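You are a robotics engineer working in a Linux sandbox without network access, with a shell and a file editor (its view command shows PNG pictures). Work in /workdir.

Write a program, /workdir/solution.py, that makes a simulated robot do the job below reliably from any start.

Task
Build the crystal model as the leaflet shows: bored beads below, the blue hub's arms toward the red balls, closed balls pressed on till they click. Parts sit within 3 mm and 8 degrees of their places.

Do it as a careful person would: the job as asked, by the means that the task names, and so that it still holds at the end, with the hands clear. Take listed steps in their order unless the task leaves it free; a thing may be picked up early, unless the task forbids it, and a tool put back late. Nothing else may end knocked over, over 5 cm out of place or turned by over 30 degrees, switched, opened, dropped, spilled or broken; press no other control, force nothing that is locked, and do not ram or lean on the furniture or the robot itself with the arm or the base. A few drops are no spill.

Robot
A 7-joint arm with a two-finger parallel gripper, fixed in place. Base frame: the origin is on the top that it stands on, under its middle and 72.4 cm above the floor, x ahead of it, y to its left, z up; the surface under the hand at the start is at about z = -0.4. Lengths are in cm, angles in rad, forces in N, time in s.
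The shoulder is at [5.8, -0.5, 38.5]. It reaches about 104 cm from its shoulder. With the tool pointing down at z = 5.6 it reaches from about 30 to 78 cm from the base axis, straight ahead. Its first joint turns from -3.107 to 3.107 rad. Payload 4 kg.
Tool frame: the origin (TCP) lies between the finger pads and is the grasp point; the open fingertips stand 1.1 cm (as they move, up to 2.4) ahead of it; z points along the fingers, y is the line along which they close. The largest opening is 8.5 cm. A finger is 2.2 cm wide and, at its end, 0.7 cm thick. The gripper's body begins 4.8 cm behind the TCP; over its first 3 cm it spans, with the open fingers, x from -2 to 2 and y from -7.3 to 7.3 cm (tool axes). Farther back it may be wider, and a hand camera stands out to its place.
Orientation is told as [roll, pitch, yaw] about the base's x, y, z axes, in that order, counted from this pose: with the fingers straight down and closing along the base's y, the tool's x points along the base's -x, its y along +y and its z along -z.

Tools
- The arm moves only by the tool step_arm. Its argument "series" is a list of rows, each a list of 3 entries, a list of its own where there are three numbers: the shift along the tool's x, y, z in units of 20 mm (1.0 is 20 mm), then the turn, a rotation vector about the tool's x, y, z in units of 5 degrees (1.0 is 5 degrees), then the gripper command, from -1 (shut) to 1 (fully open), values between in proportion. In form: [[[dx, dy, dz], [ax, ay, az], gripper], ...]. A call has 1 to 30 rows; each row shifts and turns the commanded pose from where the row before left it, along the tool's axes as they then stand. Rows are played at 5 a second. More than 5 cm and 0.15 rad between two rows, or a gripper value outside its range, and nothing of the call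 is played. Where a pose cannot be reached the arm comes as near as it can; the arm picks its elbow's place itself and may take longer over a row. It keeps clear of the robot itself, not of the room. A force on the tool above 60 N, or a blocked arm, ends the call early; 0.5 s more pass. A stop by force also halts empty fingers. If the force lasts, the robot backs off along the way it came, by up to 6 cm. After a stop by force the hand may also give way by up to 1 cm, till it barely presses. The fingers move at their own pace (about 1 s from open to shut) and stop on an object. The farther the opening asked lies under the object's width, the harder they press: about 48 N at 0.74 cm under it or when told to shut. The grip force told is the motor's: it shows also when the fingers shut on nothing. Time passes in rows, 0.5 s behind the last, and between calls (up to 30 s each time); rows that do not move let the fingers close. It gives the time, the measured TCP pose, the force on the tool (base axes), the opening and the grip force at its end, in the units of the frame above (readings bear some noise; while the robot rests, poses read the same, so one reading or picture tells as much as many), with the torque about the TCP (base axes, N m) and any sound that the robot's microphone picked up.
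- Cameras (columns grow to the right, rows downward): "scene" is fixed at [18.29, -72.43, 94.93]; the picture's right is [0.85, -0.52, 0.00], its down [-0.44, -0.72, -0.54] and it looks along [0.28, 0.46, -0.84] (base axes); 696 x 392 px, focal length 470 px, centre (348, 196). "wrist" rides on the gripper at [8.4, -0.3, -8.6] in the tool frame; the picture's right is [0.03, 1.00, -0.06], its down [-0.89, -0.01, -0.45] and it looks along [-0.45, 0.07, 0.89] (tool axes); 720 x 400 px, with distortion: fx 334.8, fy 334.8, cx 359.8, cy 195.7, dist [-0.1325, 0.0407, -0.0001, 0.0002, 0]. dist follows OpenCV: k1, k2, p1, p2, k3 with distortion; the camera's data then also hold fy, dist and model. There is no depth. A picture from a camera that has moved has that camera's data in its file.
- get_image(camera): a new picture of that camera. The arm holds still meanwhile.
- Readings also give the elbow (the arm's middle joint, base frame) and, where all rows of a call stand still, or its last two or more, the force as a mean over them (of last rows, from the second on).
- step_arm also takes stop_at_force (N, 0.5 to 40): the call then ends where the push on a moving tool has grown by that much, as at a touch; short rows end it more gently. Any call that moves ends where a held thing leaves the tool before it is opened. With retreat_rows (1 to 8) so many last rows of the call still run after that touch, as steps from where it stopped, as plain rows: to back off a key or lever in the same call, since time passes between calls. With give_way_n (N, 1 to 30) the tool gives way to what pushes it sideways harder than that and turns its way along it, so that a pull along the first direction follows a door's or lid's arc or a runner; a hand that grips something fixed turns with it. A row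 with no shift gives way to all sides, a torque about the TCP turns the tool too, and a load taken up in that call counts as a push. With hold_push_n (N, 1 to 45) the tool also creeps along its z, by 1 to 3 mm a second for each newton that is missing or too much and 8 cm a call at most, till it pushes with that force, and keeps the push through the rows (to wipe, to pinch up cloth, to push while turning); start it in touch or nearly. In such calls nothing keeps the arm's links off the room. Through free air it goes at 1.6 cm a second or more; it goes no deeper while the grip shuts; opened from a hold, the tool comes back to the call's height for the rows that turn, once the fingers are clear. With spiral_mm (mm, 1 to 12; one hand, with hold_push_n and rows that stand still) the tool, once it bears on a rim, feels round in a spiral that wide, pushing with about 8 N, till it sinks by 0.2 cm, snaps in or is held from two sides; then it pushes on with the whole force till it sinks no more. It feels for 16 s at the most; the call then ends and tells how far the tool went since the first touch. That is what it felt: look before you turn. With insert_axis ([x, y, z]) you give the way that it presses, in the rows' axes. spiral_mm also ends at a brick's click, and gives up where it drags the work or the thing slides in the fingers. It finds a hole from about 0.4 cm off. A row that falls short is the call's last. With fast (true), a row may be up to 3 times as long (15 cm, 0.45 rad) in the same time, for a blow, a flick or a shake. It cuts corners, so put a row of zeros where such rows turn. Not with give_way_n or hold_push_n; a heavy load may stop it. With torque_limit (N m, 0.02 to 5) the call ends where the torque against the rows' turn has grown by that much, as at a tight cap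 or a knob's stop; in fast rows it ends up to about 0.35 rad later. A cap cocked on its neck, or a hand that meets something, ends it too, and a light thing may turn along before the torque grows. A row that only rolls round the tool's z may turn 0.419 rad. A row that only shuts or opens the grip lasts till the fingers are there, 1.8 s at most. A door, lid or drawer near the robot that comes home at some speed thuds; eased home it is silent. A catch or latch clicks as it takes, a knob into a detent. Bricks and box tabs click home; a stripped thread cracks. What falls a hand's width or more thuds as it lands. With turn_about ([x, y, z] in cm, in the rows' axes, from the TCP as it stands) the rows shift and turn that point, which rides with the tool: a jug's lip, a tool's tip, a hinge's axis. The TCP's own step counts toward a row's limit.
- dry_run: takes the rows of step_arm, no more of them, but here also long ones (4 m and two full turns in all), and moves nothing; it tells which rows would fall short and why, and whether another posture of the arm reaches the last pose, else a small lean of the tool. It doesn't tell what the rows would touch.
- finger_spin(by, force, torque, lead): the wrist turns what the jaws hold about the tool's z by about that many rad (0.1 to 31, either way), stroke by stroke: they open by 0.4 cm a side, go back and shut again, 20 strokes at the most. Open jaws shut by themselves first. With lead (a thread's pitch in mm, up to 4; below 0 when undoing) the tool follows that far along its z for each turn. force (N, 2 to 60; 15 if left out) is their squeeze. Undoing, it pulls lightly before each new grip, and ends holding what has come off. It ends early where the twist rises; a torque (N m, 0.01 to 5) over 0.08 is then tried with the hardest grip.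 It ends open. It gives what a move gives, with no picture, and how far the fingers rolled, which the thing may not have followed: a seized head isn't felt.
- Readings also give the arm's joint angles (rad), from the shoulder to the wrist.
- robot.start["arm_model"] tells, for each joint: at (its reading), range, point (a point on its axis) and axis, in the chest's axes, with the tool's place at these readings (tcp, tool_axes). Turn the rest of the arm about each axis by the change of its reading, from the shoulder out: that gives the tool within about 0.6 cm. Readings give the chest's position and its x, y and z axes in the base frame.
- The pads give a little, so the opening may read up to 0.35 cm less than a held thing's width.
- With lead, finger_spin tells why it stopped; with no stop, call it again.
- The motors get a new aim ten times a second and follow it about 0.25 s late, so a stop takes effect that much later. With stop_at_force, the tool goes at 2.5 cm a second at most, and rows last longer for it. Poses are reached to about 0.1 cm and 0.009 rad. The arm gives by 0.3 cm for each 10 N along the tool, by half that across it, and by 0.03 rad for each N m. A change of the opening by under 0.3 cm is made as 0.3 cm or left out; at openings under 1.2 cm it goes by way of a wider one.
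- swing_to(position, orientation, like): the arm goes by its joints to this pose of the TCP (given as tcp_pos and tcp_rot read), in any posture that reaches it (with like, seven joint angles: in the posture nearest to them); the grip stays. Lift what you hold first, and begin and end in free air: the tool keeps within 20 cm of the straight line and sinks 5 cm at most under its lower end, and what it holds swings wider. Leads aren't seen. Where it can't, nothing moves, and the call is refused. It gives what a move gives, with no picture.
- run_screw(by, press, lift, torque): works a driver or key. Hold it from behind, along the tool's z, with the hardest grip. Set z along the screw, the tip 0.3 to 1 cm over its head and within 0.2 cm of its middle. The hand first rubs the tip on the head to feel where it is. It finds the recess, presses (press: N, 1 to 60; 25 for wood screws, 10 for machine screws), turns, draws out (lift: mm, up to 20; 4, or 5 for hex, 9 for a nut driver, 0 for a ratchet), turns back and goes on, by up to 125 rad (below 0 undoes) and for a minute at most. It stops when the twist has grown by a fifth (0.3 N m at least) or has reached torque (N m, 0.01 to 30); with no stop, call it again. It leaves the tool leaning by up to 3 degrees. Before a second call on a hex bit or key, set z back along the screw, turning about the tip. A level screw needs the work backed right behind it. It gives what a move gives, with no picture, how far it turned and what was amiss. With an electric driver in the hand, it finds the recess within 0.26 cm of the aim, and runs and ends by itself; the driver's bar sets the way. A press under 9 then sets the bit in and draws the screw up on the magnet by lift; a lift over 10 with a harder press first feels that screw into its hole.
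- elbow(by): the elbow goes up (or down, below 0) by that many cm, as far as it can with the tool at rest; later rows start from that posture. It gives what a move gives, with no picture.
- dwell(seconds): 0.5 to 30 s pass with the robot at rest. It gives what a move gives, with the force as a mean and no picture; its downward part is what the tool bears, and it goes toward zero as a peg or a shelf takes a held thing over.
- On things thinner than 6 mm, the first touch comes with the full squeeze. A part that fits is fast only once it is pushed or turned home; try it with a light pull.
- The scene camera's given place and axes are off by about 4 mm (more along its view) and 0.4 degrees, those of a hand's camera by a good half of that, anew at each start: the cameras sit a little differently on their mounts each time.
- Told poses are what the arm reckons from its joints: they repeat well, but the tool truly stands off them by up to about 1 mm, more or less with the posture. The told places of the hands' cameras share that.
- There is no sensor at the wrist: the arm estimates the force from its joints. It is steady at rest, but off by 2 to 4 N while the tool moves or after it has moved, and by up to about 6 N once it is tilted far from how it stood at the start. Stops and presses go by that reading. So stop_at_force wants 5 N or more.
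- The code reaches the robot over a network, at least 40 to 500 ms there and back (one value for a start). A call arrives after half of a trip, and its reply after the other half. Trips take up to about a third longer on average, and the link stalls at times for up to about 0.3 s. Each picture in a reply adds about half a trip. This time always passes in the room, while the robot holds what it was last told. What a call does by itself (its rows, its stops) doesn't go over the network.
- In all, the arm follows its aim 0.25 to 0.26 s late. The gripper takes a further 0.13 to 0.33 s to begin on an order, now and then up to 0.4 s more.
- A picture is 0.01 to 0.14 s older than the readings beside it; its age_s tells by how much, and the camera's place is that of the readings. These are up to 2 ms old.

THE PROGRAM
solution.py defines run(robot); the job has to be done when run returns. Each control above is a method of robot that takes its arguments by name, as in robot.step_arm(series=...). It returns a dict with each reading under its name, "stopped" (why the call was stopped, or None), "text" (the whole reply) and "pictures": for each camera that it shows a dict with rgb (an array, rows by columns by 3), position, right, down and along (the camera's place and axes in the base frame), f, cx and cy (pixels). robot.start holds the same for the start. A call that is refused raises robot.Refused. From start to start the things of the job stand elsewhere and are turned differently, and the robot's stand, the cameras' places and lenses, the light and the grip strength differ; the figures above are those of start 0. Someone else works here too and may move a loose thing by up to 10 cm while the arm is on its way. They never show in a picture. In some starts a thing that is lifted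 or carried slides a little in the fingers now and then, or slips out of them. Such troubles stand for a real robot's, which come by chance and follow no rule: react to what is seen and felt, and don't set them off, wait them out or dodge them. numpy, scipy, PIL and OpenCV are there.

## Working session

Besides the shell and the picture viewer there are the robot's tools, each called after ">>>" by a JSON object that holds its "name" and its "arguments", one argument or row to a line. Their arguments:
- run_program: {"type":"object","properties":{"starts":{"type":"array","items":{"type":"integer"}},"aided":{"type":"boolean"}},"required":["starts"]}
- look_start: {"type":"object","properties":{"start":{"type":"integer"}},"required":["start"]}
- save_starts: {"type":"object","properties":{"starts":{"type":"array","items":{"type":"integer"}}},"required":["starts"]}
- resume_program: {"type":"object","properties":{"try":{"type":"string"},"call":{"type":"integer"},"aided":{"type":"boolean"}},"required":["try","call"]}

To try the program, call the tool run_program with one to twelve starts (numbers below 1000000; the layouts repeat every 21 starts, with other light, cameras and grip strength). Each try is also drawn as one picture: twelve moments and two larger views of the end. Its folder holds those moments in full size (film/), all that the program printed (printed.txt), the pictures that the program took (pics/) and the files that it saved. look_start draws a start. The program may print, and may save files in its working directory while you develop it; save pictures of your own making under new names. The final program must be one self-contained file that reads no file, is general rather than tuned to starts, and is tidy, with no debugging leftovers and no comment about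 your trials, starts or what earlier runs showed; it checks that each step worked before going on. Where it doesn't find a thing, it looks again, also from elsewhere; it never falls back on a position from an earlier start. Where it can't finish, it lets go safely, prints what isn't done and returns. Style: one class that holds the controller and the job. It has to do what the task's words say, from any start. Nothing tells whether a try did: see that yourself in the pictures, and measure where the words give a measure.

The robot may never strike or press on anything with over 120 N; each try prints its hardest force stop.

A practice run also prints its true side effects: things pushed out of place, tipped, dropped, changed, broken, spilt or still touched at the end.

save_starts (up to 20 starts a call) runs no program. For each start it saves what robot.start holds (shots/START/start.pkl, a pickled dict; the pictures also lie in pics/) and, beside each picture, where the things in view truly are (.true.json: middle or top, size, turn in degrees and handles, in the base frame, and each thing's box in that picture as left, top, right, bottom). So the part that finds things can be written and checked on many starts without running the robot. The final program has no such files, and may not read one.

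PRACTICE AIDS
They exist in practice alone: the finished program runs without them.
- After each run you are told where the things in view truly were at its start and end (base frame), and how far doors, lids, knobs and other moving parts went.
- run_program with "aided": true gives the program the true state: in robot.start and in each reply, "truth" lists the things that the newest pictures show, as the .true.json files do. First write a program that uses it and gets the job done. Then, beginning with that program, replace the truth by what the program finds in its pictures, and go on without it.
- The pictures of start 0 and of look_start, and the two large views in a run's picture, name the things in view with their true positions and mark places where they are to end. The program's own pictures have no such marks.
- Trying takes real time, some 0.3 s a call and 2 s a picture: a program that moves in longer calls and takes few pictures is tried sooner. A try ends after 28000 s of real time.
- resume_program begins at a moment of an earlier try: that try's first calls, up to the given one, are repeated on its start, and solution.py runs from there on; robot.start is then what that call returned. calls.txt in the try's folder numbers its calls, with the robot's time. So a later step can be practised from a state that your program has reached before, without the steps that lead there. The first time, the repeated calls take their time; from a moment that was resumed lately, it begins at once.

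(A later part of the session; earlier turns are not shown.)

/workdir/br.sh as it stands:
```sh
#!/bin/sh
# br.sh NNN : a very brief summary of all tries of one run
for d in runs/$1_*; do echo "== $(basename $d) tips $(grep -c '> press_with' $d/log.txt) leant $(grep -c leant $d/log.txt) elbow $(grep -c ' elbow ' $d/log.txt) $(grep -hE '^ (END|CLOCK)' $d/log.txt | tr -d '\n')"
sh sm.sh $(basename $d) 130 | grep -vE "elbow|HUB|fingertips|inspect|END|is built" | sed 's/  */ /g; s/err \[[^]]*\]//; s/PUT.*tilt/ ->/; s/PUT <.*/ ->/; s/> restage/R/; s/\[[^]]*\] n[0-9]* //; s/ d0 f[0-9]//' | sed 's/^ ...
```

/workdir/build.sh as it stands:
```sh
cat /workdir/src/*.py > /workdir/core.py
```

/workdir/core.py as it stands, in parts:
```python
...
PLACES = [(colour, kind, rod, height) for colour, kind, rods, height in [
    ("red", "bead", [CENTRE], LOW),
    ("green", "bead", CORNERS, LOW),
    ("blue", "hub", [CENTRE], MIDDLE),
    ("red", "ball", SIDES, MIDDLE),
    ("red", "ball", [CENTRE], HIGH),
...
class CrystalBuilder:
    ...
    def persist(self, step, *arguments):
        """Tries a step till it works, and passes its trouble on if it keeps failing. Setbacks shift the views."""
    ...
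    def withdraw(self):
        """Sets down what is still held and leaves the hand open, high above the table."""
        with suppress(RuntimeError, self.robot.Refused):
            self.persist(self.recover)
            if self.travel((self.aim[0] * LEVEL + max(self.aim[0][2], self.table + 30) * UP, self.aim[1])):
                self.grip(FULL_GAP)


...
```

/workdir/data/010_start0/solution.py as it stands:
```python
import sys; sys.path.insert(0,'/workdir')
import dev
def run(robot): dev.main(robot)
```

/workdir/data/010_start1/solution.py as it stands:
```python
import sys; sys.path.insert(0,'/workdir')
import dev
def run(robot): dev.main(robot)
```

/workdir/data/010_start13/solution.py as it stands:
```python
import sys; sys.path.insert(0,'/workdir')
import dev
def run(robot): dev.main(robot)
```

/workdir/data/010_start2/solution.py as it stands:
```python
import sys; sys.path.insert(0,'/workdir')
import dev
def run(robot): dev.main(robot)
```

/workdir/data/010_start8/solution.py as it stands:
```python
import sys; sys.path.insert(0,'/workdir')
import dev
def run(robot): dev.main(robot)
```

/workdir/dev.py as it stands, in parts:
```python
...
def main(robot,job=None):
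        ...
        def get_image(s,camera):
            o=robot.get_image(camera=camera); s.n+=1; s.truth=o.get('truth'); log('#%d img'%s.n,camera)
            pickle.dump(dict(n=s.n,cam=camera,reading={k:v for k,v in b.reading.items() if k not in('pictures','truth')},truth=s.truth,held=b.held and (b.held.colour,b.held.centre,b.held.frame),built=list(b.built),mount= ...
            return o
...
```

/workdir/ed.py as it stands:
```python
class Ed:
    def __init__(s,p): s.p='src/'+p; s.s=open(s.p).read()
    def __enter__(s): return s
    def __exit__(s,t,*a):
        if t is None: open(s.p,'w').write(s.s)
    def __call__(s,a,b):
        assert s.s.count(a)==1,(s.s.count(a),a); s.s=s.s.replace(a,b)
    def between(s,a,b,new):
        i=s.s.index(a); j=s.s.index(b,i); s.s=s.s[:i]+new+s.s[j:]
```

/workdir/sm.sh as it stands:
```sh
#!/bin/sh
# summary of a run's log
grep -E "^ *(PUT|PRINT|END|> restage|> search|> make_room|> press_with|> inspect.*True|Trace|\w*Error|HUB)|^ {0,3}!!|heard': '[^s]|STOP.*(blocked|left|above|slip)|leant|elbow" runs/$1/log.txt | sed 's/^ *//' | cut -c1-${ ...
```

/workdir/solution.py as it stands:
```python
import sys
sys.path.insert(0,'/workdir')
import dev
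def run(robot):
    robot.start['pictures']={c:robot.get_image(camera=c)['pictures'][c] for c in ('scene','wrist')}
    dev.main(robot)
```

```bash
cd /workdir && cat > /tmp/e.py <<'E'
from ed import Ed
with Ed('d_arm.py') as r:
    r('''(np.abs(last) < 2.75 + slack) & (spin < 2.75 + 4 * slack)''','''(np.abs(last) < 2.75 + slack)''')
    r('''& (bend < 1.85 + slack) & (plain''','''& (bend < 1.85 + slack) & (spin < 2.75 + max(slack, 4 * slack)) & (plain''')
E
PYTHONPATH=. python /tmp/e.py; sh build.sh; awk '$2>195 && $2<275' runs/042_start612/calls.txt | tr '\n' ';'
cat > stub3.py <<'E'
import sys
sys.path.insert(0,'/workdir')
import dev, core as K
DONE,UPTO=4,6
def job(b,log,true):
    b.built=[(c,r,h) for c,k,r,h in K.PLACES[:DONE]]
    b.persist(b.survey)
    for place in K.PLACES[DONE:UPTO]:
        b.persist(b.add,*place)
        if place[1]=='ball' and not b.clicked: b.persist(b.press_with_fingertips,place[0],*place[2:])
    b.withdraw()
def run(robot):
    robot.start['pictures']={c:robot.get_image(camera=c)['pictures'][c] for c in ('scene','wrist')}
    dev.main(robot,job)
E
cp stub3.py solution.py
```

```text
125 195.7 s step_arm;126 196.7 s step_arm;127 198.9 s step_arm;128 199.2 s get_image;129 200.0 s dry_run;130 201.9 s step_arm;131 204.4 s step_arm;132 207.4 s step_arm;133 209.8 s step_arm;134 210.2 s get_image;135 211.4 s step_arm;136 214.3 s step_arm;137 215.5 s step_arm;138 217.2 s step_arm;139 218.2 s step_arm;140 219.6 s step_arm;141 220.0 s dry_run;142 222.6 s step_arm;143 222.9 s dry_run;144 225.3 s step_arm;145 227.9 s step_arm;146 228.2 s get_image;147 229.8 s step_arm;148 232.2 s step_arm;149 232.6 s get_image;150 236.1 s step_arm;151 237.5 s step_arm;152 240.2 s step_arm;153 240.5 s get_image;154 243.6 s step_arm;155 244.4 s dry_run;156 246.2 s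 step_arm;157 247.5 s elbow;158 249.4 s step_arm;159 251.1 s elbow;160 252.3 s step_arm;161 252.6 s get_image;162 254.8 s dry_run;163 255.9 s step_arm;164 256.2 s get_image;165 258.5 s dry_run;166 259.5 s step_arm;167 259.8 s get_image;168 261.2 s dry_run;169 264.1 s step_arm;170 264.4 s get_image;171 265.0 s dry_run;172 266.5 s step_arm;173 266.8 s get_image;174 268.8 s step_arm;175 271.7 s step_arm;176 273.0 s step_arm;
```

>>> {"name": "resume_program", "arguments": {
  "try": "042_start612",
  "call": 173,
  "aided": true
}}

```text
start 612: the program ran to its end; ended at 415 s after 101 calls; force stops 0; side effects: none; picture: runs/045_start612/film.png
truly, at the start (base frame, cm): crystal model base middle [26.5, 28.6, 7.1], turned 102.0 degrees; green bead middle [28.8, 3.2, 2.6], turned -144.0 degrees; green bead middle [16.5, 11.1, 1.4], turned -79.0 degrees; green bead middle [39.1, -6.9, 1.4], turned -39.0 degrees; green bead middle [23.8, -3.9, 2.6], turned 104.0 degrees; red bead middle [38.9, 4.8, 1.2], turned -166.0 degrees; blue hub middle [40.6, 53.9, 3.5], turned -111.0 degrees; green ball middle [31.5, 16.8, 1.5], turned 95.0 degrees; green ball middle [39.9, 23.7, 1.5], turned 5.0 degrees; green ball middle [34.2, 52.0, 2.7], turned -73.0 degrees; green ball middle [42.2, 40.1, 1.5], turned -171.0 degrees; red ball middle [36.4, 13.0, 2.5], turned -62.0 degrees; red ball middle [23.8, 64.3, 2.5], turned 125.0 degrees; red ball middle [27.9, 73.4, 1.3], turned 4.0 degrees; red ball middle [28.7, 41.9, 2.5], turned 130.0 degrees; red ball middle [19.0, 68.0, 1.3], turned 29.0 degrees
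truly, at the end (base frame, cm): crystal model base middle [26.5, 28.6, 7.1], turned 102.0 degrees; green bead middle [30.3, 34.6, 4.3], turned -114.0 degrees; green bead middle [10.8, 16.8, 1.4], turned -111.0 degrees; green bead middle [20.6, 32.5, 4.3], turned 66.0 degrees; green bead middle [32.5, 24.8, 4.3], turned 45.0 degrees; red bead middle [26.5, 28.6, 4.3], turned -145.0 degrees; blue hub middle [26.5, 28.6, 9.2], turned -79.0 degrees; green ball middle [31.5, 16.8, 1.5], turned 95.0 degrees; green ball middle [39.9, 23.7, 1.5], turned 5.0 degrees; green ball middle [34.2, 52.0, 2.7], turned -73.0 degrees; green ball middle [42.2, 40.1, 1.5], turned -171.0 degrees; red ball middle [36.4, 13.0, 2.5], turned -62.0 degrees; red ball middle [23.8, 64.3, 2.5], turned 125.0 degrees; red ball middle [27.9, 73.4, 1.3], turned 4.0 degrees; red ball middle [28.7, 41.9, 2.5], turned 130.0 degrees; red ball middle [19.0, 68.0, 1.3], turned 29.0 degrees
```

```bash
cd /workdir && sed -i 's/DONE,UPTO=4,6/DONE,UPTO=3,5/' stub3.py && cp stub3.py solution.py
```

```text
(no output)
```

>>> {"name": "resume_program", "arguments": {
  "try": "042_start612",
  "call": 173,
  "aided": true
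}}

```text
start 612: the program ran to its end; ended at 559 s after 187 calls; force stops 0; side effects: none; picture: runs/046_start612/film.png
truly, at the start (base frame, cm): crystal model base middle [26.5, 28.6, 7.1], turned 102.0 degrees; green bead middle [28.8, 3.2, 2.6], turned -144.0 degrees; green bead middle [16.5, 11.1, 1.4], turned -79.0 degrees; green bead middle [39.1, -6.9, 1.4], turned -39.0 degrees; green bead middle [23.8, -3.9, 2.6], turned 104.0 degrees; red bead middle [38.9, 4.8, 1.2], turned -166.0 degrees; blue hub middle [40.6, 53.9, 3.5], turned -111.0 degrees; green ball middle [31.5, 16.8, 1.5], turned 95.0 degrees; green ball middle [39.9, 23.7, 1.5], turned 5.0 degrees; green ball middle [34.2, 52.0, 2.7], turned -73.0 degrees; green ball middle [42.2, 40.1, 1.5], turned -171.0 degrees; red ball middle [36.4, 13.0, 2.5], turned -62.0 degrees; red ball middle [23.8, 64.3, 2.5], turned 125.0 degrees; red ball middle [27.9, 73.4, 1.3], turned 4.0 degrees; red ball middle [28.7, 41.9, 2.5], turned 130.0 degrees; red ball middle [19.0, 68.0, 1.3], turned 29.0 degrees
truly, at the end (base frame, cm): crystal model base middle [26.5, 28.6, 7.1], turned 102.0 degrees; green bead middle [30.3, 34.6, 4.3], turned -114.0 degrees; green bead middle [32.4, 24.8, 4.3], turned 128.0 degrees; green bead middle [20.6, 32.5, 4.3], turned 66.0 degrees; green bead middle [22.7, 22.6, 4.3], turned 68.0 degrees; red bead middle [26.5, 28.6, 4.3], turned -145.0 degrees; blue hub middle [40.6, 53.9, 3.5], turned -111.0 degrees; green ball middle [31.5, 16.8, 1.5], turned 95.0 degrees; green ball middle [39.9, 23.7, 1.5], turned 5.0 degrees; green ball middle [34.2, 52.0, 2.7], turned -73.0 degrees; green ball middle [42.2, 40.1, 1.5], turned -171.0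 degrees; red ball middle [36.4, 13.0, 2.5], turned -62.0 degrees; red ball middle [23.8, 64.3, 2.5], turned 125.0 degrees; red ball middle [27.9, 73.4, 1.3], turned 4.0 degrees; red ball middle [28.7, 41.9, 2.5], turned 130.0 degrees; red ball middle [19.0, 68.0, 1.3], turned 29.0 degrees
```

```bash
cd /workdir; sh br.sh 046 1500; grep -n "restage" runs/046_start612/log.txt | head; awk '/> restage.*0.20/{f=1} f{print; n++} n>45{exit}' runs/046_start612/log.txt | cut -c1-190
```

```text
== 046_start612 tips 0 leant 0 elbow 15  CLOCK 558.5 END built 5 cpu 22
R <green hole 105> 0.00;> make_room <green hole 105>;R <green hole 105> 0.10;> make_room <green hole 105>;R <green hole 105> 0.20; -> 72;R <green hole 66> 0.00; -> 0;

141:     > restage <green [10.84 16.74  1.45] n6 hole 105 d0 f1> 0.00
142:     < restage False
150:     > restage <green [10.84 16.75  1.45] n6 hole 105 d0 f1> 0.10
151:     < restage False
158:     > restage <green [10.84 16.75  1.45] n6 hole 105 d0 f1> 0.20
194:     < restage True
214:     > restage <green [40.01 30.08  1.42] n3 hole 66 d0 f2> 0.00
243:     < restage True
     > restage <green [10.84 16.75  1.45] n6 hole 105 d0 f1> 0.20
       > pick <green [10.84 16.75  1.45] n6 hole 105 d0 f1> generator
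       < pick False
       > pick <green [10.84 16.75  1.45] n6 hole 105 d0 f1> generator
       < pick False
       > pick <green [10.84 16.75  1.45] n6 hole 105 d0 f1> generator
         #89 t412 10 [14.05, 15.91, 15.74] [0.34, -0.323, 2.482] F [1.6, 0.7, 1.8] g 8.53 0.0 q [ 0.8  0.6  0.1  2.4 -0.4  0.7 -0.9]  
         #90 t414 10 [13.48, 14.78, 15.23] [0.712, 0.202, 1.293] F [0.2, -0.2, -0.7] g 8.53 0.0 q [ 0.7  0.8  0.4  2.3 -0.7  1.  -1.6]  
         #91 elbow 3.0 t416 dev 8.1 -> 5.8 [-0.01  0.03  0.02]  {'out of reach, approached as far as the arm can': 'row 1'}
         #92 t418 9 [17.1, 15.09, 14.88] [0.368, 0.929, 0.19] F [0.9, 1.4, 0.5] g 8.53 0.1 q [ 0.6  1.   0.6  2.1 -0.7  1.3 -2.5]  
         #93 elbow 5.2 t420 dev 14.0 -> 5.1 [-0.01  0.02 -0.04]  {'out of reach, approached as far as the arm can': 'row 1'}
         #94 t422 3 [17.07, 15.11, 6.91] [0.367, 0.929, 0.183] F [1.7, 0.4, 1.5] g 8.53 0.0 q   
         #95 img wrist
         #96 t424 1 [17.07, 15.11, 6.95] [0.365, 0.929, 0.182] F [1.8, 0.3, 1.5] g 4.8 0.0 q   
         #97 t427 3 [12.21, 16.34, 3.59] [0.365, 0.929, 0.182] F [2.1, 1.3, 0.1] g 4.8 0.1 q   
         #98 t428 1 [12.25, 16.35, 2.55] [0.365, 0.929, 0.182] F [2.1, 1.2, 1.7] g 4.8 0.2 q   
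         #99 t430 1 [12.25, 16.36, 2.56] [0.367, 0.928, 0.181] F [2.0, 1.3, 1.7] g 3.32 40.2 q   
         #100 t431 1 [12.26, 16.35, 3.56] [0.365, 0.927, 0.182] F [1.4, 1.5, -0.3] g 3.32 39.5 q   
         #101 t432 3 [17.16, 15.09, 6.97] [0.365, 0.927, 0.182] F [0.9, 2.8, -0.8] g 3.32 40.1 q   
       < pick True
       LOAD [-0.12 -0.    1.84] lean 56 TRUE green bead err [ 4.96 -1.3   4.45] yaw -111.0 tilt 72
       > put_down z[-0.8   0.22 -0.56]
         #103 t435 5 [17.13, 15.06, 19.9] [0.365, 0.927, 0.182] F [1.2, 1.9, -0.7] g 3.32 39.4 q [ 0.4  0.8  0.3  2.1 -0.5  1.3 -2.8]  
         #104 t437 9 [24.34, 11.93, 19.83] [0.26, 0.789, 1.297] F [0.5, -0.2, 0.6] g 3.32 39.6 q [ 0.9  0.8  0.2  1.9  0.1  1.3 -2.7]  
         #105 t440 8 [38.46, 35.5, 19.86] [0.36, 0.923, 2.276] F [0.5, -1.3, 1.1] g 3.32 40.3 q [ 1.2  1.2  0.1  1.   0.5  1.8 -2.3]  
         #106 t442 5 [38.59, 35.46, 6.4] [0.365, 0.927, 2.279] F [0.7, -1.9, 0.4] g 3.32 39.6 q [ 1.2  1.4  0.1  0.8  0.5  1.7 -2.3]  
         #107 img wrist
         > measure_load view
         LOAD [-0.12  0.06  1.88] lean 56 TRUE green bead err [-0.   -0.01  0.06] yaw 9.0 tilt 72
         #108 t445 2 [39.69, 31.48, 3.62] [0.366, 0.927, 2.279] F [0.3, 0.2, 0.7] g 3.32 39.9 q   
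         #109 t448 9 [39.67, 31.52, 2.56] [0.366, 0.927, 2.279] F [0.8, -0.1, 2.6] g 3.32 39.7 q  STOP stopped in row 9: the force on the tool changed by as much as was asked; the commanded 
         #110 t449 1 [39.67, 31.52, 2.55] [0.366, 0.927, 2.279] F [0.8, 0.2, 2.0] g 4.8 0.1 q   
         #111 t450 1 [39.62, 31.49, 3.58] [0.366, 0.925, 2.279] F [0.7, 0.6, 1.1] g 4.8 0.1 q   
         #112 t452 2 [38.58, 35.43, 6.35] [0.368, 0.925, 2.281] F [0.6, -0.4, 0.3] g 4.8 0.0 q   
         #113 img wrist
       PUT <green [39.99 30.07  1.42] n1 hole 66 d0 f1> TRUE green bead err [-0.01 -0.03  0.02] yaw 9.0 tilt 72
     < restage True
     > next_part green bead
     < next_part <green [39.99 30.07  1.42] n1 hole 66 d0 f1>
     > inspect <green [39.99 30.07  1.42] n1 hole 66 d0 f1>
       > look_at [39.99 30.07  1.42] 1.62 0.60 21
         #114 t454 1 [38.61, 35.43, 6.38] [0.367, 0.927, 2.279] F [0.6, -0.1, 0.9] g 8.48 0.1 q   
         #116 t456 3 [38.56, 35.5, 14.91] [0.365, 0.925, 2.279] F [0.8, -0.7, -0.5] g 8.48 0.0 q   
         #117 t458 8 [38.46, 32.11, 14.94] [0.7, 0.148, 3.108] F [1.2, 0.0, 0.5] g 8.48 0.1 q [ 0.9  1.1 -0.2  1.2  0.6  1.5 -1.4]  
         #118 t460 8 [38.82, 31.85, 14.94] [0.298, -0.333, -2.311] F [0.3, -0.9, 0.9] g 8.48 0.2 q [ 0.6  1.  -0.6  1.4  0.7  1.3 -0.5]  
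         #119 elbow 4.6 t462 dev 11.0 -> 5.7 [-0.02  0.04 -0.1 ]  {'out of reach, approached as far as the arm can': 'row 1'}
```

```bash
cd /workdir && sh build.sh && cp core.py solution.py && cp core.py v/core_047.py && awk 'length>120' solution.py | head; python -m pyflakes solution.py 2>&1 | head; python -c "import solution"; wc -l solution.py
```

```text
python3.13: No module named pyflakes
1764 solution.py
```

>>> {"name": "run_program", "arguments": {
  "starts": [623,624,625,626,627,628,629,630,631,632,633,634]
}}

```text
start 623: the program ran to its end; ended at 811 s after 666 calls; force stops 0; side effects: none; picture: runs/047_start623/film.png
truly, at the start (base frame, cm): crystal model base middle [53.0, 6.9, 7.0], turned 41.0 degrees; green bead middle [53.4, -8.8, 1.4], turned 45.0 degrees; green bead middle [32.5, -10.5, 2.6], turned 87.0 degrees; green bead middle [44.2, -13.5, 1.4], turned 169.0 degrees; green bead middle [80.0, 28.6, 2.6], turned -109.0 degrees; red bead middle [41.8, 16.1, 1.2], turned -76.0 degrees; blue hub middle [60.1, 27.5, 2.1], turned -9.0 degrees; green ball middle [37.3, 4.6, 2.7], turned 137.0 degrees; green ball middle [39.0, -17.9, 1.5], turned 125.0 degrees; green ball middle [71.4, 30.1, 2.7], turned -6.0 degrees; green ball middle [81.9, 39.3, 1.5], turned -111.0 degrees; red ball middle [30.3, 6.9, 1.3], turned -141.0 degrees; red ball middle [32.3, -15.1, 2.5], turned 6.0 degrees; red ball middle [91.6, 22.3, 1.3], turned -144.0 degrees; red ball middle [62.9, 16.9, 2.5], turned 155.0 degrees; red ball middle [74.9, 12.4, 1.3], turned -109.0 degrees
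truly, at the end (base frame, cm): crystal model base middle [53.0, 6.9, 7.0], turned 41.0 degrees; green bead middle [53.4, 14.0, 4.2], turned 90.0 degrees; green bead middle [52.5, -0.1, 4.2], turned 111.0 degrees; green bead middle [46.0, 7.4, 4.2], turned -156.0 degrees; green bead middle [60.0, 6.5, 4.2], turned -124.0 degrees; red bead middle [52.9, 6.9, 4.2], turned -101.0 degrees; blue hub middle [53.0, 6.9, 9.2], turned -138.0 degrees; green ball middle [45.9, 7.4, 14.3], turned 139.0 degrees; green ball middle [53.5, 14.0, 14.3], turned 168.0 degrees; green ball middle [52.5, -0.1, 14.3], turned -27.0 degrees; green ball middle [60.0, 6.4, 14.3], turned -10.0 degrees; red ball middle [49.2, 3.6, 9.3], turned -147.0 degrees; red ball middle [56.3, 3.1, 9.3], turned -22.0 degrees; red ball middle [53.0, 6.9, 14.3], turned -60.0 degrees; red ball middle [56.8, 10.2, 9.3], turned 82.0 degrees; red ball middle [49.7, 10.7, 9.3], turned -91.0 degrees
The model is built.

start 624: the program ran to its end; ended at 748 s after 589 calls; force stops 0; side effects: none; picture: runs/047_start624/film.png
truly, at the start (base frame, cm): crystal model base middle [55.1, -21.5, 6.8], turned -73.0 degrees; green bead middle [35.9, -15.8, 2.4], turned 24.0 degrees; green bead middle [42.3, -21.2, 1.2], turned 178.0 degrees; green bead middle [34.2, -9.4, 1.2], turned -43.0 degrees; green bead middle [89.6, -21.7, 1.2], turned 119.0 degrees; red bead middle [24.5, -9.6, 0.9], turned 14.0 degrees; blue hub middle [95.8, -11.1, 3.2], turned 6.0 degrees; green ball middle [16.6, -34.0, 1.2], turned -79.0 degrees; green ball middle [42.5, -26.6, 1.2], turned 1.0 degrees; green ball middle [66.3, -3.1, 1.2], turned -122.0 degrees; green ball middle [72.2, -13.5, 2.4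], turned 65.0 degrees; red ball middle [25.5, -32.7, 1.0], turned -133.0 degrees; red ball middle [59.5, -5.5, 1.0], turned 50.0 degrees; red ball middle [54.1, -7.7, 1.0], turned -122.0 degrees; red ball middle [75.2, -2.6, 1.0], turned 8.0 degrees; red ball middle [21.0, -20.7, 2.2], turned -149.0 degrees
truly, at the end (base frame, cm): crystal model base middle [55.1, -21.5, 6.8], turned -73.0 degrees; green bead middle [48.9, -18.2, 4.0], turned 40.0 degrees; green bead middle [58.4, -15.3, 4.0], turned -169.0 degrees; green bead middle [51.8, -27.7, 4.0], turned -47.0 degrees; green bead middle [61.3, -24.9, 4.0], turned -155.0 degrees; red bead middle [55.1, -21.5, 4.0], turned 23.0 degrees; blue hub middle [55.1, -21.5, 8.9], turned 107.0 degrees; green ball middle [61.3, -24.9, 14.1], turned -30.0 degrees; green ball middle [58.4, -15.3, 14.1], turned 21.0 degrees; green ball middle [51.8, -27.7, 14.1], turned -151.0 degrees; green ball middle [48.9, -18.2, 14.1], turned 56.0 degrees; red ball middle [56.5, -26.3, 9.1], turned -113.0 degrees; red ball middle [53.7, -16.7, 9.1], turned 13.0 degrees; red ball middle [59.9, -20.1, 9.1], turned -114.0 degrees; red ball middle [50.3, -23.0, 9.1], turned 68.0 degrees; red ball middle [55.1, -21.5, 14.1], turned -117.0 degrees
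The model is built.

start 625: the program ran to its end; ended at 640 s after 576 calls; force stops 0; side effects: none; picture: runs/047_start625/film.png
truly, at the start (base frame, cm): crystal model base middle [36.0, -23.6, 6.4], turned -6.0 degrees; green bead middle [2.5, -35.0, 0.7], turned -78.0 degrees; green bead middle [17.9, -13.3, 0.7], turned 19.0 degrees; green bead middle [17.3, -30.8, 1.9], turned 102.0 degrees; green bead middle [46.9, -39.9, 0.7], turned -47.0 degrees; red bead middle [15.0, -23.2, 1.7], turned 18.0 degrees; blue hub middle [59.2, -29.4, 4.0], turned 34.0 degrees; green ball middle [-5.4, -21.9, 0.8], turned 86.0 degrees; green ball middle [40.5, -37.3, 0.8], turned 36.0 degrees; green ball middle [49.8, -26.3, 2.0], turned 63.0 degrees; green ball middle [76.2, -33.1, 0.8], turned -114.0 degrees; red ball middle [32.1, -36.0, 0.6], turned 24.0 degrees; red ball middle [71.0, -20.2, 1.8], turned 123.0 degrees; red ball middle [78.5, -27.2, 0.6], turned -10.0 degrees; red ball middle [63.9, -19.6, 1.8], turned 2.0 degrees; red ball middle [2.6, -25.1, 1.8], turned 69.0 degrees
truly, at the end (base frame, cm): crystal model base middle [35.8, -23.5, 6.4], turned -7.0 degrees; green bead middle [41.3, -19.1, 3.6], turned 3.0 degrees; green bead middle [40.2, -29.1, 3.6], turned 16.0 degrees; green bead middle [30.2, -27.9, 3.6], turned 107.0 degrees; green bead middle [31.5, -17.9, 3.6], turned -44.0 degrees; red bead middle [35.8, -23.5, 3.6], turned 73.0 degrees; blue hub middle [35.8, -23.5, 8.5], turned -7.0 degrees; green ball middle [40.2, -29.1, 13.6], turned 166.0 degrees; green ball middle [30.2, -27.9, 13.6], turned 34.0 degrees; green ball middle [31.4, -17.9, 13.6], turned 59.0 degrees; green ball middle [41.4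, -19.1, 13.6], turned -118.0 degrees; red ball middle [36.4, -18.5, 8.6], turned 122.0 degrees; red ball middle [35.8, -23.5, 13.6], turned 102.0 degrees; red ball middle [40.8, -24.1, 8.6], turned 149.0 degrees; red ball middle [30.8, -22.9, 8.6], turned -9.0 degrees; red ball middle [35.2, -28.5, 8.6], turned -147.0 degrees
The model is built.

start 626: the program ran to its end; ended at 754 s after 590 calls; force stops 0; side effects: none; picture: runs/047_start626/film.png
truly, at the start (base frame, cm): crystal model base middle [27.9, 34.9, 6.7], turned 91.0 degrees; green bead middle [41.0, 27.2, 1.1], turned 81.0 degrees; green bead middle [40.8, 6.9, 1.1], turned 134.0 degrees; green bead middle [38.3, -3.4, 1.1], turned 60.0 degrees; green bead middle [27.9, 5.7, 2.3], turned 10.0 degrees; red bead middle [15.7, 17.7, 0.8], turned 95.0 degrees; blue hub middle [45.0, 54.3, 3.1], turned 80.0 degrees; green ball middle [28.4, 48.9, 2.3], turned -113.0 degrees; green ball middle [39.5, 17.4, 1.1], turned 147.0 degrees; green ball middle [33.5, 78.3, 1.1], turned 29.0 degrees; green ball middle [44.4, 45.1, 1.1], turned 144.0 degrees; red ball middle [20.1, 51.3, 2.1], turned 57.0 degrees; red ball middle [39.3, 11.2, 0.9], turned -171.0 degrees; red ball middle [41.1, 34.4, 0.9], turned -122.0 degrees; red ball middle [20.8, 18.7, 2.1], turned -76.0 degrees; red ball middle [38.9, 65.5, 0.9], turned -67.0 degrees
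truly, at the end (base frame, cm): crystal model base middle [27.7, 34.7, 6.7], turned 90.0 degrees; green bead middle [32.8, 39.7, 3.9], turned 98.0 degrees; green bead middle [22.7, 29.7, 3.9], turned 177.0 degrees; green bead middle [32.7, 29.7, 3.9], turned 139.0 degrees; green bead middle [22.6, 39.7, 3.9], turned 57.0 degrees; red bead middle [27.8, 34.7, 3.9], turned 96.0 degrees; blue hub middle [27.7, 34.7, 8.8], turned 90.0 degrees; green ball middle [32.7, 39.7, 13.9], turned -121.0 degrees; green ball middle [22.8, 29.7, 13.9], turned 180.0 degrees; green ball middle [32.8, 29.7, 13.9], turned 119.0 degrees; green ball middle [22.7, 39.7, 13.9], turned 162.0 degrees; red ball middle [22.7, 34.7, 9.0], turned -46.0 degrees; red ball middle [27.7, 34.7, 14.0], turned 36.0 degrees; red ball middle [32.7, 34.7, 9.0], turned -137.0 degrees; red ball middle [27.7, 39.7, 9.0], turned -34.0 degrees; red ball middle [27.8, 29.7, 9.0], turned -67.0 degrees
The model is built.

start 627: the program ran to its end; ended at 781 s after 597 calls; force stops 0; side effects: none; picture: runs/047_start627/film.png
truly, at the start (base frame, cm): crystal model base middle [38.5, -5.0, 7.0], turned -47.0 degrees; green bead middle [43.0, 17.5, 2.5], turned -179.0 degrees; green bead middle [20.5, -28.2, 1.3], turned 90.0 degrees; green bead middle [9.3, -34.2, 2.5], turned 63.0 degrees; green bead middle [28.6, 13.4, 1.3], turned 171.0 degrees; red bead middle [24.5, 3.0, 1.1], turned 38.0 degrees; blue hub middle [42.4, 30.4, 4.6], turned 69.0 degrees; green ball middle [55.0, 27.7, 2.6], turned -155.0 degrees; green ball middle [6.1, -14.9, 1.4], turned 117.0 degrees; green ball middle [63.9, 23.4, 1.4], turned 135.0 degrees; green ball middle [12.9, -28.5, 2.6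], turned -83.0 degrees; red ball middle [17.5, -5.1, 1.2], turned 31.0 degrees; red ball middle [34.2, -18.6, 1.2], turned -164.0 degrees; red ball middle [60.4, 34.2, 1.2], turned 128.0 degrees; red ball middle [15.4, -18.7, 2.4], turned 143.0 degrees; red ball middle [57.0, 12.4, 1.2], turned -61.0 degrees
truly, at the end (base frame, cm): crystal model base middle [38.3, -4.9, 7.0], turned -48.0 degrees; green bead middle [31.3, -4.7, 4.2], turned 140.0 degrees; green bead middle [38.0, -12.0, 4.2], turned 103.0 degrees; green bead middle [45.4, -5.2, 4.2], turned 162.0 degrees; green bead middle [38.6, 2.2, 4.2], turned 166.0 degrees; red bead middle [38.3, -5.0, 4.2], turned -26.0 degrees; blue hub middle [38.3, -4.9, 9.1], turned 39.0 degrees; green ball middle [31.3, -4.6, 14.2], turned 163.0 degrees; green ball middle [45.4, -5.3, 14.2], turned 157.0 degrees; green ball middle [38.0, -12.0, 14.2], turned 88.0 degrees; green ball middle [38.7, 2.1, 14.2], turned -5.0 degrees; red ball middle [38.3, -4.9, 14.2], turned 8.0 degrees; red ball middle [42.0, -1.6, 9.2], turned -155.0 degrees; red ball middle [34.6, -8.3, 9.2], turned 110.0 degrees; red ball middle [41.7, -8.6, 9.2], turned -129.0 degrees; red ball middle [35.0, -1.2, 9.2], turned -94.0 degrees
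The model is built.

start 628: the program ran to its end; ended at 1385 s after 1211 calls; force stops 0; side effects: xt red ball3 on the floor; picture: runs/047_start628/film.png
truly, at the start (base frame, cm): crystal model base middle [48.5, -7.8, 6.5], turned 22.0 degrees; green bead middle [39.2, -14.6, 0.9], turned -151.0 degrees; green bead middle [19.6, -29.9, 0.9], turned 115.0 degrees; green bead middle [29.9, -3.5, 0.9], turned -67.0 degrees; green bead middle [70.0, -18.0, 0.9], turned -147.0 degrees; red bead middle [25.0, -29.0, 0.6], turned 54.0 degrees; blue hub middle [76.0, -4.2, 4.1], turned 146.0 degrees; green ball middle [8.5, -25.0, 0.9], turned 45.0 degrees; green ball middle [54.0, -21.4, 0.9], turned -124.0 degrees; green ball middle [64.1, 5.5, 0.9], turned 17.0 degrees; green ball middle [38.4, 1.6, 0.9], turned -147.0 degrees; red ball middle [34.8, -22.2, 1.9], turned -125.0 degrees; red ball middle [23.3, -17.9, 1.9], turned -117.0 degrees; red ball middle [64.6, -8.6, 1.9], turned -124.0 degrees; red ball middle [77.9, -12.2, 1.9], turned 179.0 degrees; red ball middle [85.5, -10.6, 1.9], turned 11.0 degrees
truly, at the end (base frame, cm): crystal model base middle [48.5, -7.8, 6.5], turned 22.0 degrees; green bead middle [51.4, -1.3, 3.7], turned -124.0 degrees; green bead middle [55.0, -10.7, 3.7], turned 171.0 degrees; green bead middle [42.1, -5.1, 3.7], turned -67.0 degrees; green bead middle [45.7, -14.3, 3.7], turned -128.0 degrees; red bead middle [48.6, -7.8, 3.7], turned 115.0 degrees; blue hub middle [48.5, -7.8, 8.6], turned 110.0 degrees; green ball middle [8.5, -25.0, 0.9], turned 45.0 degrees; green ball middle [54.0, -21.4, 0.9], turned -124.0 degrees; green ball middle [64.1, 5.5, 0.9], turned 17.0 degrees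; green ball middle [38.4, 1.6, 0.9], turned -147.0 degrees; red ball middle [46.7, -3.2, 8.8], turned 11.0 degrees; red ball middle [43.9, -9.7, 8.8], turned -63.0 degrees; red ball middle [53.2, -6.0, 8.8], turned -118.0 degrees; red ball middle [77.4, -32.5, -71.3], turned -59.0 degrees; red ball middle [50.4, -12.5, 8.8], turned -16.0 degrees
Not done: no red ball was found; no red ball on the rod at (0, 0); no green ball on the rod at (5, 5); no green ball on the rod at (-5, 5); no green ball on the rod at (-5, -5); no green ball on the rod at (5, -5)

start 629: the program ran to its end; ended at 607 s after 540 calls; force stops 0; side effects: none; picture: runs/047_start629/film.png
truly, at the start (base frame, cm): crystal model base middle [41.1, -23.3, 6.3], turned 98.0 degrees; green bead middle [45.7, -9.5, 0.6], turned 111.0 degrees; green bead middle [1.7, -26.9, 0.6], turned 37.0 degrees; green bead middle [16.5, -22.2, 1.8], turned -82.0 degrees; green bead middle [83.9, -9.5, 0.6], turned -45.0 degrees; red bead middle [21.2, -32.0, 0.4], turned 123.0 degrees; blue hub middle [83.5, -19.1, 2.6], turned -156.0 degrees; green ball middle [23.3, -15.7, 1.9], turned 123.0 degrees; green ball middle [15.7, -32.6, 0.7], turned 8.0 degrees; green ball middle [55.0, -6.3, 0.7], turned 49.0 degrees; green ball middle [52.5, -20.1, 0.7], turned -83.0 degrees; red ball middle [22.5, -35.6, 0.5], turned 5.0 degrees; red ball middle [8.3, -36.0, 0.5], turned -133.0 degrees; red ball middle [67.1, -27.8, 0.5], turned 55.0 degrees; red ball middle [61.3, -26.0, 0.5], turned 102.0 degrees; red ball middle [55.7, -26.6, 0.5], turned -25.0 degrees
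truly, at the end (base frame, cm): crystal model base middle [40.9, -23.2, 6.3], turned 97.0 degrees; green bead middle [45.3, -17.7, 3.4], turned 81.0 degrees; green bead middle [36.6, -28.8, 3.4], turned 76.0 degrees; green bead middle [35.3, -18.9, 3.4], turned -55.0 degrees; green bead middle [46.5, -27.5, 3.4], turned -50.0 degrees; red bead middle [40.9, -23.2, 3.4], turned 132.0 degrees; blue hub middle [40.9, -23.2, 8.4], turned -172.0 degrees; green ball middle [35.4, -18.9, 13.5], turned 130.0 degrees; green ball middle [46.5, -27.6, 13.5], turned 48.0 degrees; green ball middle [36.6, -28.8, 13.5], turned 12.0 degrees; green ball middle [45.3, -17.6, 13.5], turned -87.0 degrees; red ball middle [36.0, -23.9, 8.5], turned 49.0 degrees; red ball middle [40.9, -23.2, 13.5], turned -72.0 degrees; red ball middle [41.6, -28.2, 8.5], turned 32.0 degrees; red ball middle [40.3, -18.3, 8.5], turned 130.0 degrees; red ball middle [45.9, -22.6, 8.5], turned 12.0 degrees
The model is built.

start 630: the program ran to its end; ended at 963 s after 779 calls; force stops 0; side effects: none; picture: runs/047_start630/film.png
truly, at the start (base frame, cm): crystal model base middle [48.7, -30.7, 6.8], turned 172.0 degrees; green bead middle [20.6, -17.0, 2.3], turned 86.0 degrees; green bead middle [33.2, -37.7, 1.1], turned 2.0 degrees; green bead middle [65.2, -26.6, 2.3], turned 82.0 degrees; green bead middle [96.4, -27.3, 1.1], turned 148.0 degrees; red bead middle [13.2, -39.9, 0.9], turned 87.0 degrees; blue hub middle [91.6, -22.3, 3.2], turned 5.0 degrees; green ball middle [25.9, -30.8, 2.4], turned -135.0 degrees; green ball middle [7.6, -23.6, 2.4], turned -45.0 degrees; green ball middle [70.0, -18.0, 1.2], turned -81.0 degrees; green ball middle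 [62.4, -35.4, 1.2], turned 13.0 degrees; red ball middle [29.8, -12.4, 1.0], turned -34.0 degrees; red ball middle [20.9, -22.2, 2.2], turned -12.0 degrees; red ball middle [27.7, -25.7, 2.2], turned -93.0 degrees; red ball middle [74.2, -22.3, 2.2], turned -93.0 degrees; red ball middle [67.8, -36.9, 1.0], turned -149.0 degrees
truly, at the end (base frame, cm): crystal model base middle [48.7, -30.7, 6.8], turned 172.0 degrees; green bead middle [43.0, -34.9, 4.0], turned 55.0 degrees; green bead middle [52.9, -36.4, 4.0], turned -52.0 degrees; green bead middle [44.4, -25.1, 4.0], turned 62.0 degrees; green bead middle [54.3, -26.5, 4.0], turned 20.0 degrees; red bead middle [48.6, -30.7, 4.0], turned -121.0 degrees; blue hub middle [48.6, -30.7, 8.9], turned 81.0 degrees; green ball middle [43.0, -35.0, 14.0], turned -122.0 degrees; green ball middle [54.3, -26.4, 14.0], turned 10.0 degrees; green ball middle [52.9, -36.3, 14.0], turned -104.0 degrees; green ball middle [44.4, -25.1, 14.0], turned 14.0 degrees; red ball middle [48.0, -35.7, 9.0], turned -73.0 degrees; red ball middle [48.7, -30.7, 14.0], turned -2.0 degrees; red ball middle [43.7, -30.0, 9.0], turned -30.0 degrees; red ball middle [53.6, -31.4, 9.0], turned -172.0 degrees; red ball middle [49.4, -25.8, 9.0], turned -138.0 degrees
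The model is built.

start 631: the program ran to its end; ended at 1001 s after 746 calls; force stops 0; side effects: none; picture: runs/047_start631/film.png
truly, at the start (base frame, cm): crystal model base middle [37.0, -28.3, 6.4], turned -6.0 degrees; green bead middle [11.6, -32.4, 0.7], turned 131.0 degrees; green bead middle [20.3, -22.1, 1.9], turned -47.0 degrees; green bead middle [27.5, -40.3, 0.7], turned 73.0 degrees; green bead middle [38.5, -40.6, 0.7], turned -156.0 degrees; red bead middle [5.7, -39.5, 0.5], turned 177.0 degrees; blue hub middle [55.3, -43.5, 2.8], turned -98.0 degrees; green ball middle [0.0, -26.6, 2.0], turned 145.0 degrees; green ball middle [6.7, -16.6, 2.0], turned 118.0 degrees; green ball middle [47.1, -33.4, 0.8], turned -86.0 degrees; green ball middle [71.5, -42.2, 0.8], turned -180.0 degrees; red ball middle [15.2, -16.7, 1.8], turned -119.0 degrees; red ball middle [0.8, -37.2, 0.6], turned -165.0 degrees; red ball middle [79.6, -33.6, 0.6], turned 82.0 degrees; red ball middle [58.9, -37.2, 1.8], turned -142.0 degrees; red ball middle [54.4, -19.9, 0.6], turned 63.0 degrees
truly, at the end (base frame, cm): crystal model base middle [37.0, -28.3, 6.4], turned -6.0 degrees; green bead middle [42.6, -23.9, 3.6], turned -178.0 degrees; green bead middle [41.5, -33.7, 3.6], turned -38.0 degrees; green bead middle [31.5, -32.7, 3.6], turned 91.0 degrees; green bead middle [32.6, -22.8, 3.6], turned -130.0 degrees; red bead middle [37.0, -28.3, 3.6], turned -145.0 degrees; blue hub middle [37.0, -28.3, 8.5], turned -95.0 degrees; green ball middle [41.5, -33.8, 13.6], turned -10.0 degrees; green ball middle [31.5, -32.7, 13.6], turned -173.0 degrees; green ball middle [42.5, -23.8, 13.6], turned 120.0 degrees; green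 ball middle [32.6, -22.8, 13.6], turned 179.0 degrees; red ball middle [42.0, -28.8, 8.6], turned 99.0 degrees; red ball middle [36.5, -33.3, 8.6], turned -135.0 degrees; red ball middle [37.0, -28.3, 13.6], turned -23.0 degrees; red ball middle [32.0, -27.8, 8.6], turned 151.0 degrees; red ball middle [37.5, -23.3, 8.6], turned 62.0 degrees
The model is built.

start 632: the program ran to its end; ended at 954 s after 792 calls; force stops 0; side effects: none; picture: runs/047_start632/film.png
truly, at the start (base frame, cm): crystal model base middle [31.6, -31.1, 6.6], turned -21.0 degrees; green bead middle [-8.8, -23.4, 1.0], turned 77.0 degrees; green bead middle [15.8, -17.4, 1.0], turned -45.0 degrees; green bead middle [26.4, -43.8, 1.0], turned -124.0 degrees; green bead middle [68.8, -51.8, 1.0], turned -130.0 degrees; red bead middle [1.0, -26.1, 2.0], turned -70.0 degrees; blue hub middle [48.6, -49.9, 3.0], turned 87.0 degrees; green ball middle [12.1, -41.7, 1.0], turned -148.0 degrees; green ball middle [-8.2, -35.3, 1.0], turned -48.0 degrees; green ball middle [70.3, -31.1, 1.0], turned -79.0 degrees; green ball middle [59.0, -50.3, 1.0], turned -30.0 degrees; red ball middle [14.5, -33.3, 2.0], turned 76.0 degrees; red ball middle [-1.0, -38.6, 0.8], turned 166.0 degrees; red ball middle [42.9, -30.4, 0.8], turned -117.0 degrees; red ball middle [62.0, -38.7, 2.0], turned 73.0 degrees; red ball middle [58.4, -34.7, 2.0], turned 68.0 degrees
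truly, at the end (base frame, cm): crystal model base middle [31.6, -31.0, 6.6], turned -20.0 degrees; green bead middle [34.5, -37.4, 3.8], turned 138.0 degrees; green bead middle [25.2, -33.9, 3.8], turned -37.0 degrees; green bead middle [28.7, -24.6, 3.8], turned -115.0 degrees; green bead middle [38.0, -28.1, 3.8], turned 39.0 degrees; red bead middle [31.6, -31.1, 3.8], turned 3.0 degrees; blue hub middle [31.6, -31.0, 8.7], turned 69.0 degrees; green ball middle [28.6, -24.6, 13.9], turned -116.0 degrees; green ball middle [38.0, -28.1, 13.9], turned 26.0 degrees; green ball middle [34.5, -37.5, 13.9], turned -105.0 degrees; green ball middle [25.2, -34.0, 13.9], turned -42.0 degrees; red ball middle [33.3, -26.3, 8.9], turned 111.0 degrees; red ball middle [31.6, -31.0, 13.9], turned 116.0 degrees; red ball middle [36.3, -32.8, 8.9], turned 145.0 degrees; red ball middle [29.8, -35.7, 8.9], turned 70.0 degrees; red ball middle [26.9, -29.3, 8.9], turned 42.0 degrees
The model is built.

start 633: the program ran to its end; ended at 2205 s after 1602 calls; force stops 0; side effects: xt green ball3 on the floor; picture: runs/047_start633/film.png
truly, at the start (base frame, cm): crystal model base middle [26.5, 28.6, 7.1], turned 102.0 degrees; green bead middle [28.8, 3.2, 2.6], turned -144.0 degrees; green bead middle [16.5, 11.1, 1.4], turned -79.0 degrees; green bead middle [39.1, -6.9, 1.4], turned -39.0 degrees; green bead middle [23.8, -3.8, 2.6], turned 104.0 degrees; red bead middle [38.9, 4.8, 1.2], turned -166.0 degrees; blue hub middle [40.6, 53.9, 3.5], turned -111.0 degrees; green ball middle [31.5, 16.8, 1.5], turned 95.0 degrees; green ball middle [39.9, 23.7, 1.5], turned 5.0 degrees; green ball middle [34.2, 52.0, 2.7], turned -73.0 degrees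; green ball middle [42.2, 40.1, 1.5], turned -171.0 degrees; red ball middle [36.4, 13.0, 2.5], turned -62.0 degrees; red ball middle [23.8, 64.3, 2.5], turned 125.0 degrees; red ball middle [27.9, 73.5, 1.3], turned 4.0 degrees; red ball middle [28.7, 41.9, 2.5], turned 130.0 degrees; red ball middle [18.9, 68.0, 1.3], turned 29.0 degrees
truly, at the end (base frame, cm): crystal model base middle [26.5, 28.6, 7.1], turned 102.0 degrees; green bead middle [30.3, 34.5, 4.3], turned -107.0 degrees; green bead middle [22.7, 22.7, 4.3], turned -92.0 degrees; green bead middle [20.6, 32.4, 4.3], turned 65.0 degrees; green bead middle [32.4, 24.8, 4.3], turned 59.0 degrees; red bead middle [26.5, 28.6, 4.3], turned -149.0 degrees; blue hub middle [26.5, 28.7, 9.2], turned -77.0 degrees; green ball middle [30.3, 34.6, 14.3], turned 123.0 degrees; green ball middle [20.6, 32.4, 14.3], turned 35.0 degrees; green ball middle [22.7, 22.7, 14.3], turned 110.0 degrees; red ball middle [25.4, 33.5, 9.3], turned -9.0 degrees; red ball middle [21.6, 27.6, 9.3], turned 46.0 degrees; red ball middle [27.6, 23.8, 9.3], turned 111.0 degrees; red ball middle [31.4, 29.7, 9.3], turned 112.0 degrees; red ball middle [26.5, 28.6, 14.3], turned 115.0 degrees; peg board middle [28.8, 54.3, 0.9], turned 92.0 degrees
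Not done: no green ball was found; no green ball on the rod at (5, -5)

start 634: the program ran to its end; ended at 1093 s after 765 calls; force stops 0; side effects: none; picture: runs/047_start634/film.png
truly, at the start (base frame, cm): crystal model base middle [59.3, -18.1, 6.4], turned 26.0 degrees; green bead middle [35.6, -29.5, 0.8], turned 23.0 degrees; green bead middle [34.3, -5.6, 0.8], turned 31.0 degrees; green bead middle [26.1, -28.8, 0.8], turned -120.0 degrees; green bead middle [58.3, -0.5, 0.8], turned 22.0 degrees; red bead middle [44.6, -27.6, 0.6], turned 26.0 degrees; blue hub middle [76.5, -14.7, 4.0], turned -158.0 degrees; green ball middle [18.9, -30.8, 0.8], turned 34.0 degrees; green ball middle [15.7, -25.3, 0.8], turned 105.0 degrees; green ball middle [94.1, -16.3, 0.8], turned -143.0 degrees; green ball middle [67.8, 0.1, 0.8], turned 58.0 degrees; red ball middle [40.1, -4.4, 0.6], turned 167.0 degrees; red ball middle [38.1, -22.1, 1.8], turned -25.0 degrees; red ball middle [74.2, -8.1, 1.8], turned -1.0 degrees; red ball middle [98.4, -7.0, 0.6], turned -62.0 degrees; red ball middle [47.8, -1.3, 0.6], turned 149.0 degrees
truly, at the end (base frame, cm): crystal model base middle [59.3, -18.1, 6.4], turned 26.0 degrees; green bead middle [52.6, -15.8, 3.6], turned 49.0 degrees; green bead middle [66.0, -20.4, 3.6], turned -158.0 degrees; green bead middle [56.9, -24.8, 3.6], turned -111.0 degrees; green bead middle [61.6, -11.5, 3.6], turned -1.0 degrees; red bead middle [59.3, -18.1, 3.6], turned 34.0 degrees; blue hub middle [59.3, -18.1, 8.5], turned -155.0 degrees; green ball middle [52.6, -15.8, 13.7], turned 83.0 degrees; green ball middle [57.0, -24.8, 13.7], turned 149.0 degrees; green ball middle [66.0, -20.4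, 13.7], turned -130.0 degrees; green ball middle [61.6, -11.4, 13.7], turned 45.0 degrees; red ball middle [61.5, -22.6, 8.7], turned 143.0 degrees; red ball middle [54.8, -20.3, 8.7], turned 2.0 degrees; red ball middle [63.8, -15.9, 8.7], turned -66.0 degrees; red ball middle [59.3, -18.1, 13.7], turned 146.0 degrees; red ball middle [57.1, -13.6, 8.7], turned -162.0 degrees
The model is built.
```

```bash
cd /workdir; for r in 628 633; do ls runs/047_start$r/pics | grep scene | grep png | head -5 | tr '\n' ' '; echo; done; cat sheet.py; for r in 623 624 625 626 627 629 630 631 632 634; do echo $r $(ls runs/047_start$r/pics | grep scene | grep png | head -5); done
```

```text
000_scene.png 003_scene.png 1061_scene.png 1121_scene.png 1195_scene.png 
000_scene.png 003_scene.png 1000_scene.png 1076_scene.png 1146_scene.png 
import sys,glob,cv2,numpy as np
run,a,b=sys.argv[1],int(sys.argv[2]),int(sys.argv[3]); cols=int(sys.argv[4]) if len(sys.argv)>4 else 4
fs=sorted((int(p.split('/')[-1].split('_')[0]),p) for p in glob.glob('runs/%s/pics/*.png'%run))
ims=[]
w=1440//cols; h=w*400//720
for n,p in fs:
    if a<=n<=b:
        i=cv2.resize(cv2.imread(p),(w,h),interpolation=cv2.INTER_AREA); cv2.putText(i,str(n),(4,16),0,0.55,(0,255,255),2); ims.append(i)
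rows=-(-len(ims)//cols); S=np.zeros((rows*h,cols*w,3),np.uint8)
for k,i in enumerate(ims): S[k//cols*h:k//cols*h+h,k%cols*w:k%cols*w+w]=i
cv2.imwrite('v/m.png',S)
623 000_scene.png 003_scene.png
624 000_scene.png 003_scene.png
625 000_scene.png 003_scene.png
626 000_scene.png 003_scene.png
627 000_scene.png 003_scene.png 038_scene.png
629 000_scene.png 003_scene.png 193_scene.png
630 000_scene.png 003_scene.png 084_scene.png
631 000_scene.png 003_scene.png
632 000_scene.png 003_scene.png 192_scene.png
634 000_scene.png 003_scene.png
```

```bash
cd /workdir && for r in 628 633; do ls runs/047_start$r/pics | grep scene | grep png | sort -n | head -8 | tr '\n' ' '; echo; done
```

```text
000_scene.png 003_scene.png 428_scene.png 505_scene.png 589_scene.png 651_scene.png 713_scene.png 789_scene.png 
000_scene.png 003_scene.png 685_scene.png 785_scene.png 863_scene.png 932_scene.png 1000_scene.png 1076_scene.png 
```

```bash
cd /workdir && python sheet.py 047_start628 385 436 4; cp v/m.png v/m628.png; python sheet.py 047_start633 615 690 4; cp v/m.png v/m633.png; sed -n 395,430p runs/047_start628/calls.txt | tr '\n' ';'; echo; sed -n 640,687p runs/047_start633/calls.txt | tr '\n' ';'
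```

```text
395 461.9 s dry_run;396 463.9 s step_arm;397 464.0 s get_image;398 464.3 s dry_run;399 467.4 s step_arm;400 467.5 s get_image;401 467.9 s dry_run;402 469.0 s step_arm;403 469.1 s get_image;404 469.4 s dry_run;405 471.4 s step_arm;406 473.4 s step_arm;407 473.5 s get_image;408 473.7 s dry_run;409 476.2 s step_arm;410 477.8 s step_arm;411 477.9 s get_image;412 478.1 s dry_run;413 480.6 s step_arm;414 480.7 s get_image;415 481.0 s dry_run;416 483.0 s step_arm;417 484.9 s step_arm;418 485.0 s get_image;419 485.2 s dry_run;420 487.0 s step_arm;421 488.6 s step_arm;422 488.7 s get_image;423 489.0 s dry_run;424 491.2 s step_arm;425 492.3 s elbow;426 494.4 s step_arm;427 494.5 s get_image;428 494.7 s dry_run;429 497.1 s step_arm;430 499.4 s step_arm;
640 895.9 s dry_run;641 897.1 s step_arm;642 897.4 s get_image;643 898.0 s dry_run;644 900.0 s step_arm;645 902.6 s step_arm;646 904.7 s step_arm;647 905.0 s get_image;648 906.0 s dry_run;649 909.1 s step_arm;650 910.9 s step_arm;651 911.9 s step_arm;652 912.2 s get_image;653 914.2 s step_arm;654 917.0 s step_arm;655 918.3 s step_arm;656 920.4 s step_arm;657 921.4 s step_arm;658 922.6 s step_arm;659 923.0 s dry_run;660 924.4 s step_arm;661 926.9 s step_arm;662 929.5 s elbow;663 931.9 s step_arm;664 933.3 s step_arm;665 933.6 s get_image;666 936.6 s step_arm;667 939.4 s step_arm;668 940.8 s step_arm;669 941.8 s step_arm;670 943.0 s step_arm;671 943.3 s get_image;672 945.4 s step_arm;673 945.7 s dry_run;674 946.7 s step_arm;675 949.3 s step_arm;676 951.9 s step_arm;677 952.2 s get_image;678 952.8 s dry_run;679 954.8 s step_arm;680 955.1 s get_image;681 955.7 s dry_run;682 958.5 s step_arm;683 958.8 s get_image;684 959.3 s dry_run;685 961.5 s step_arm;686 963.8 s step_arm;687 964.1 s get_image;
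```

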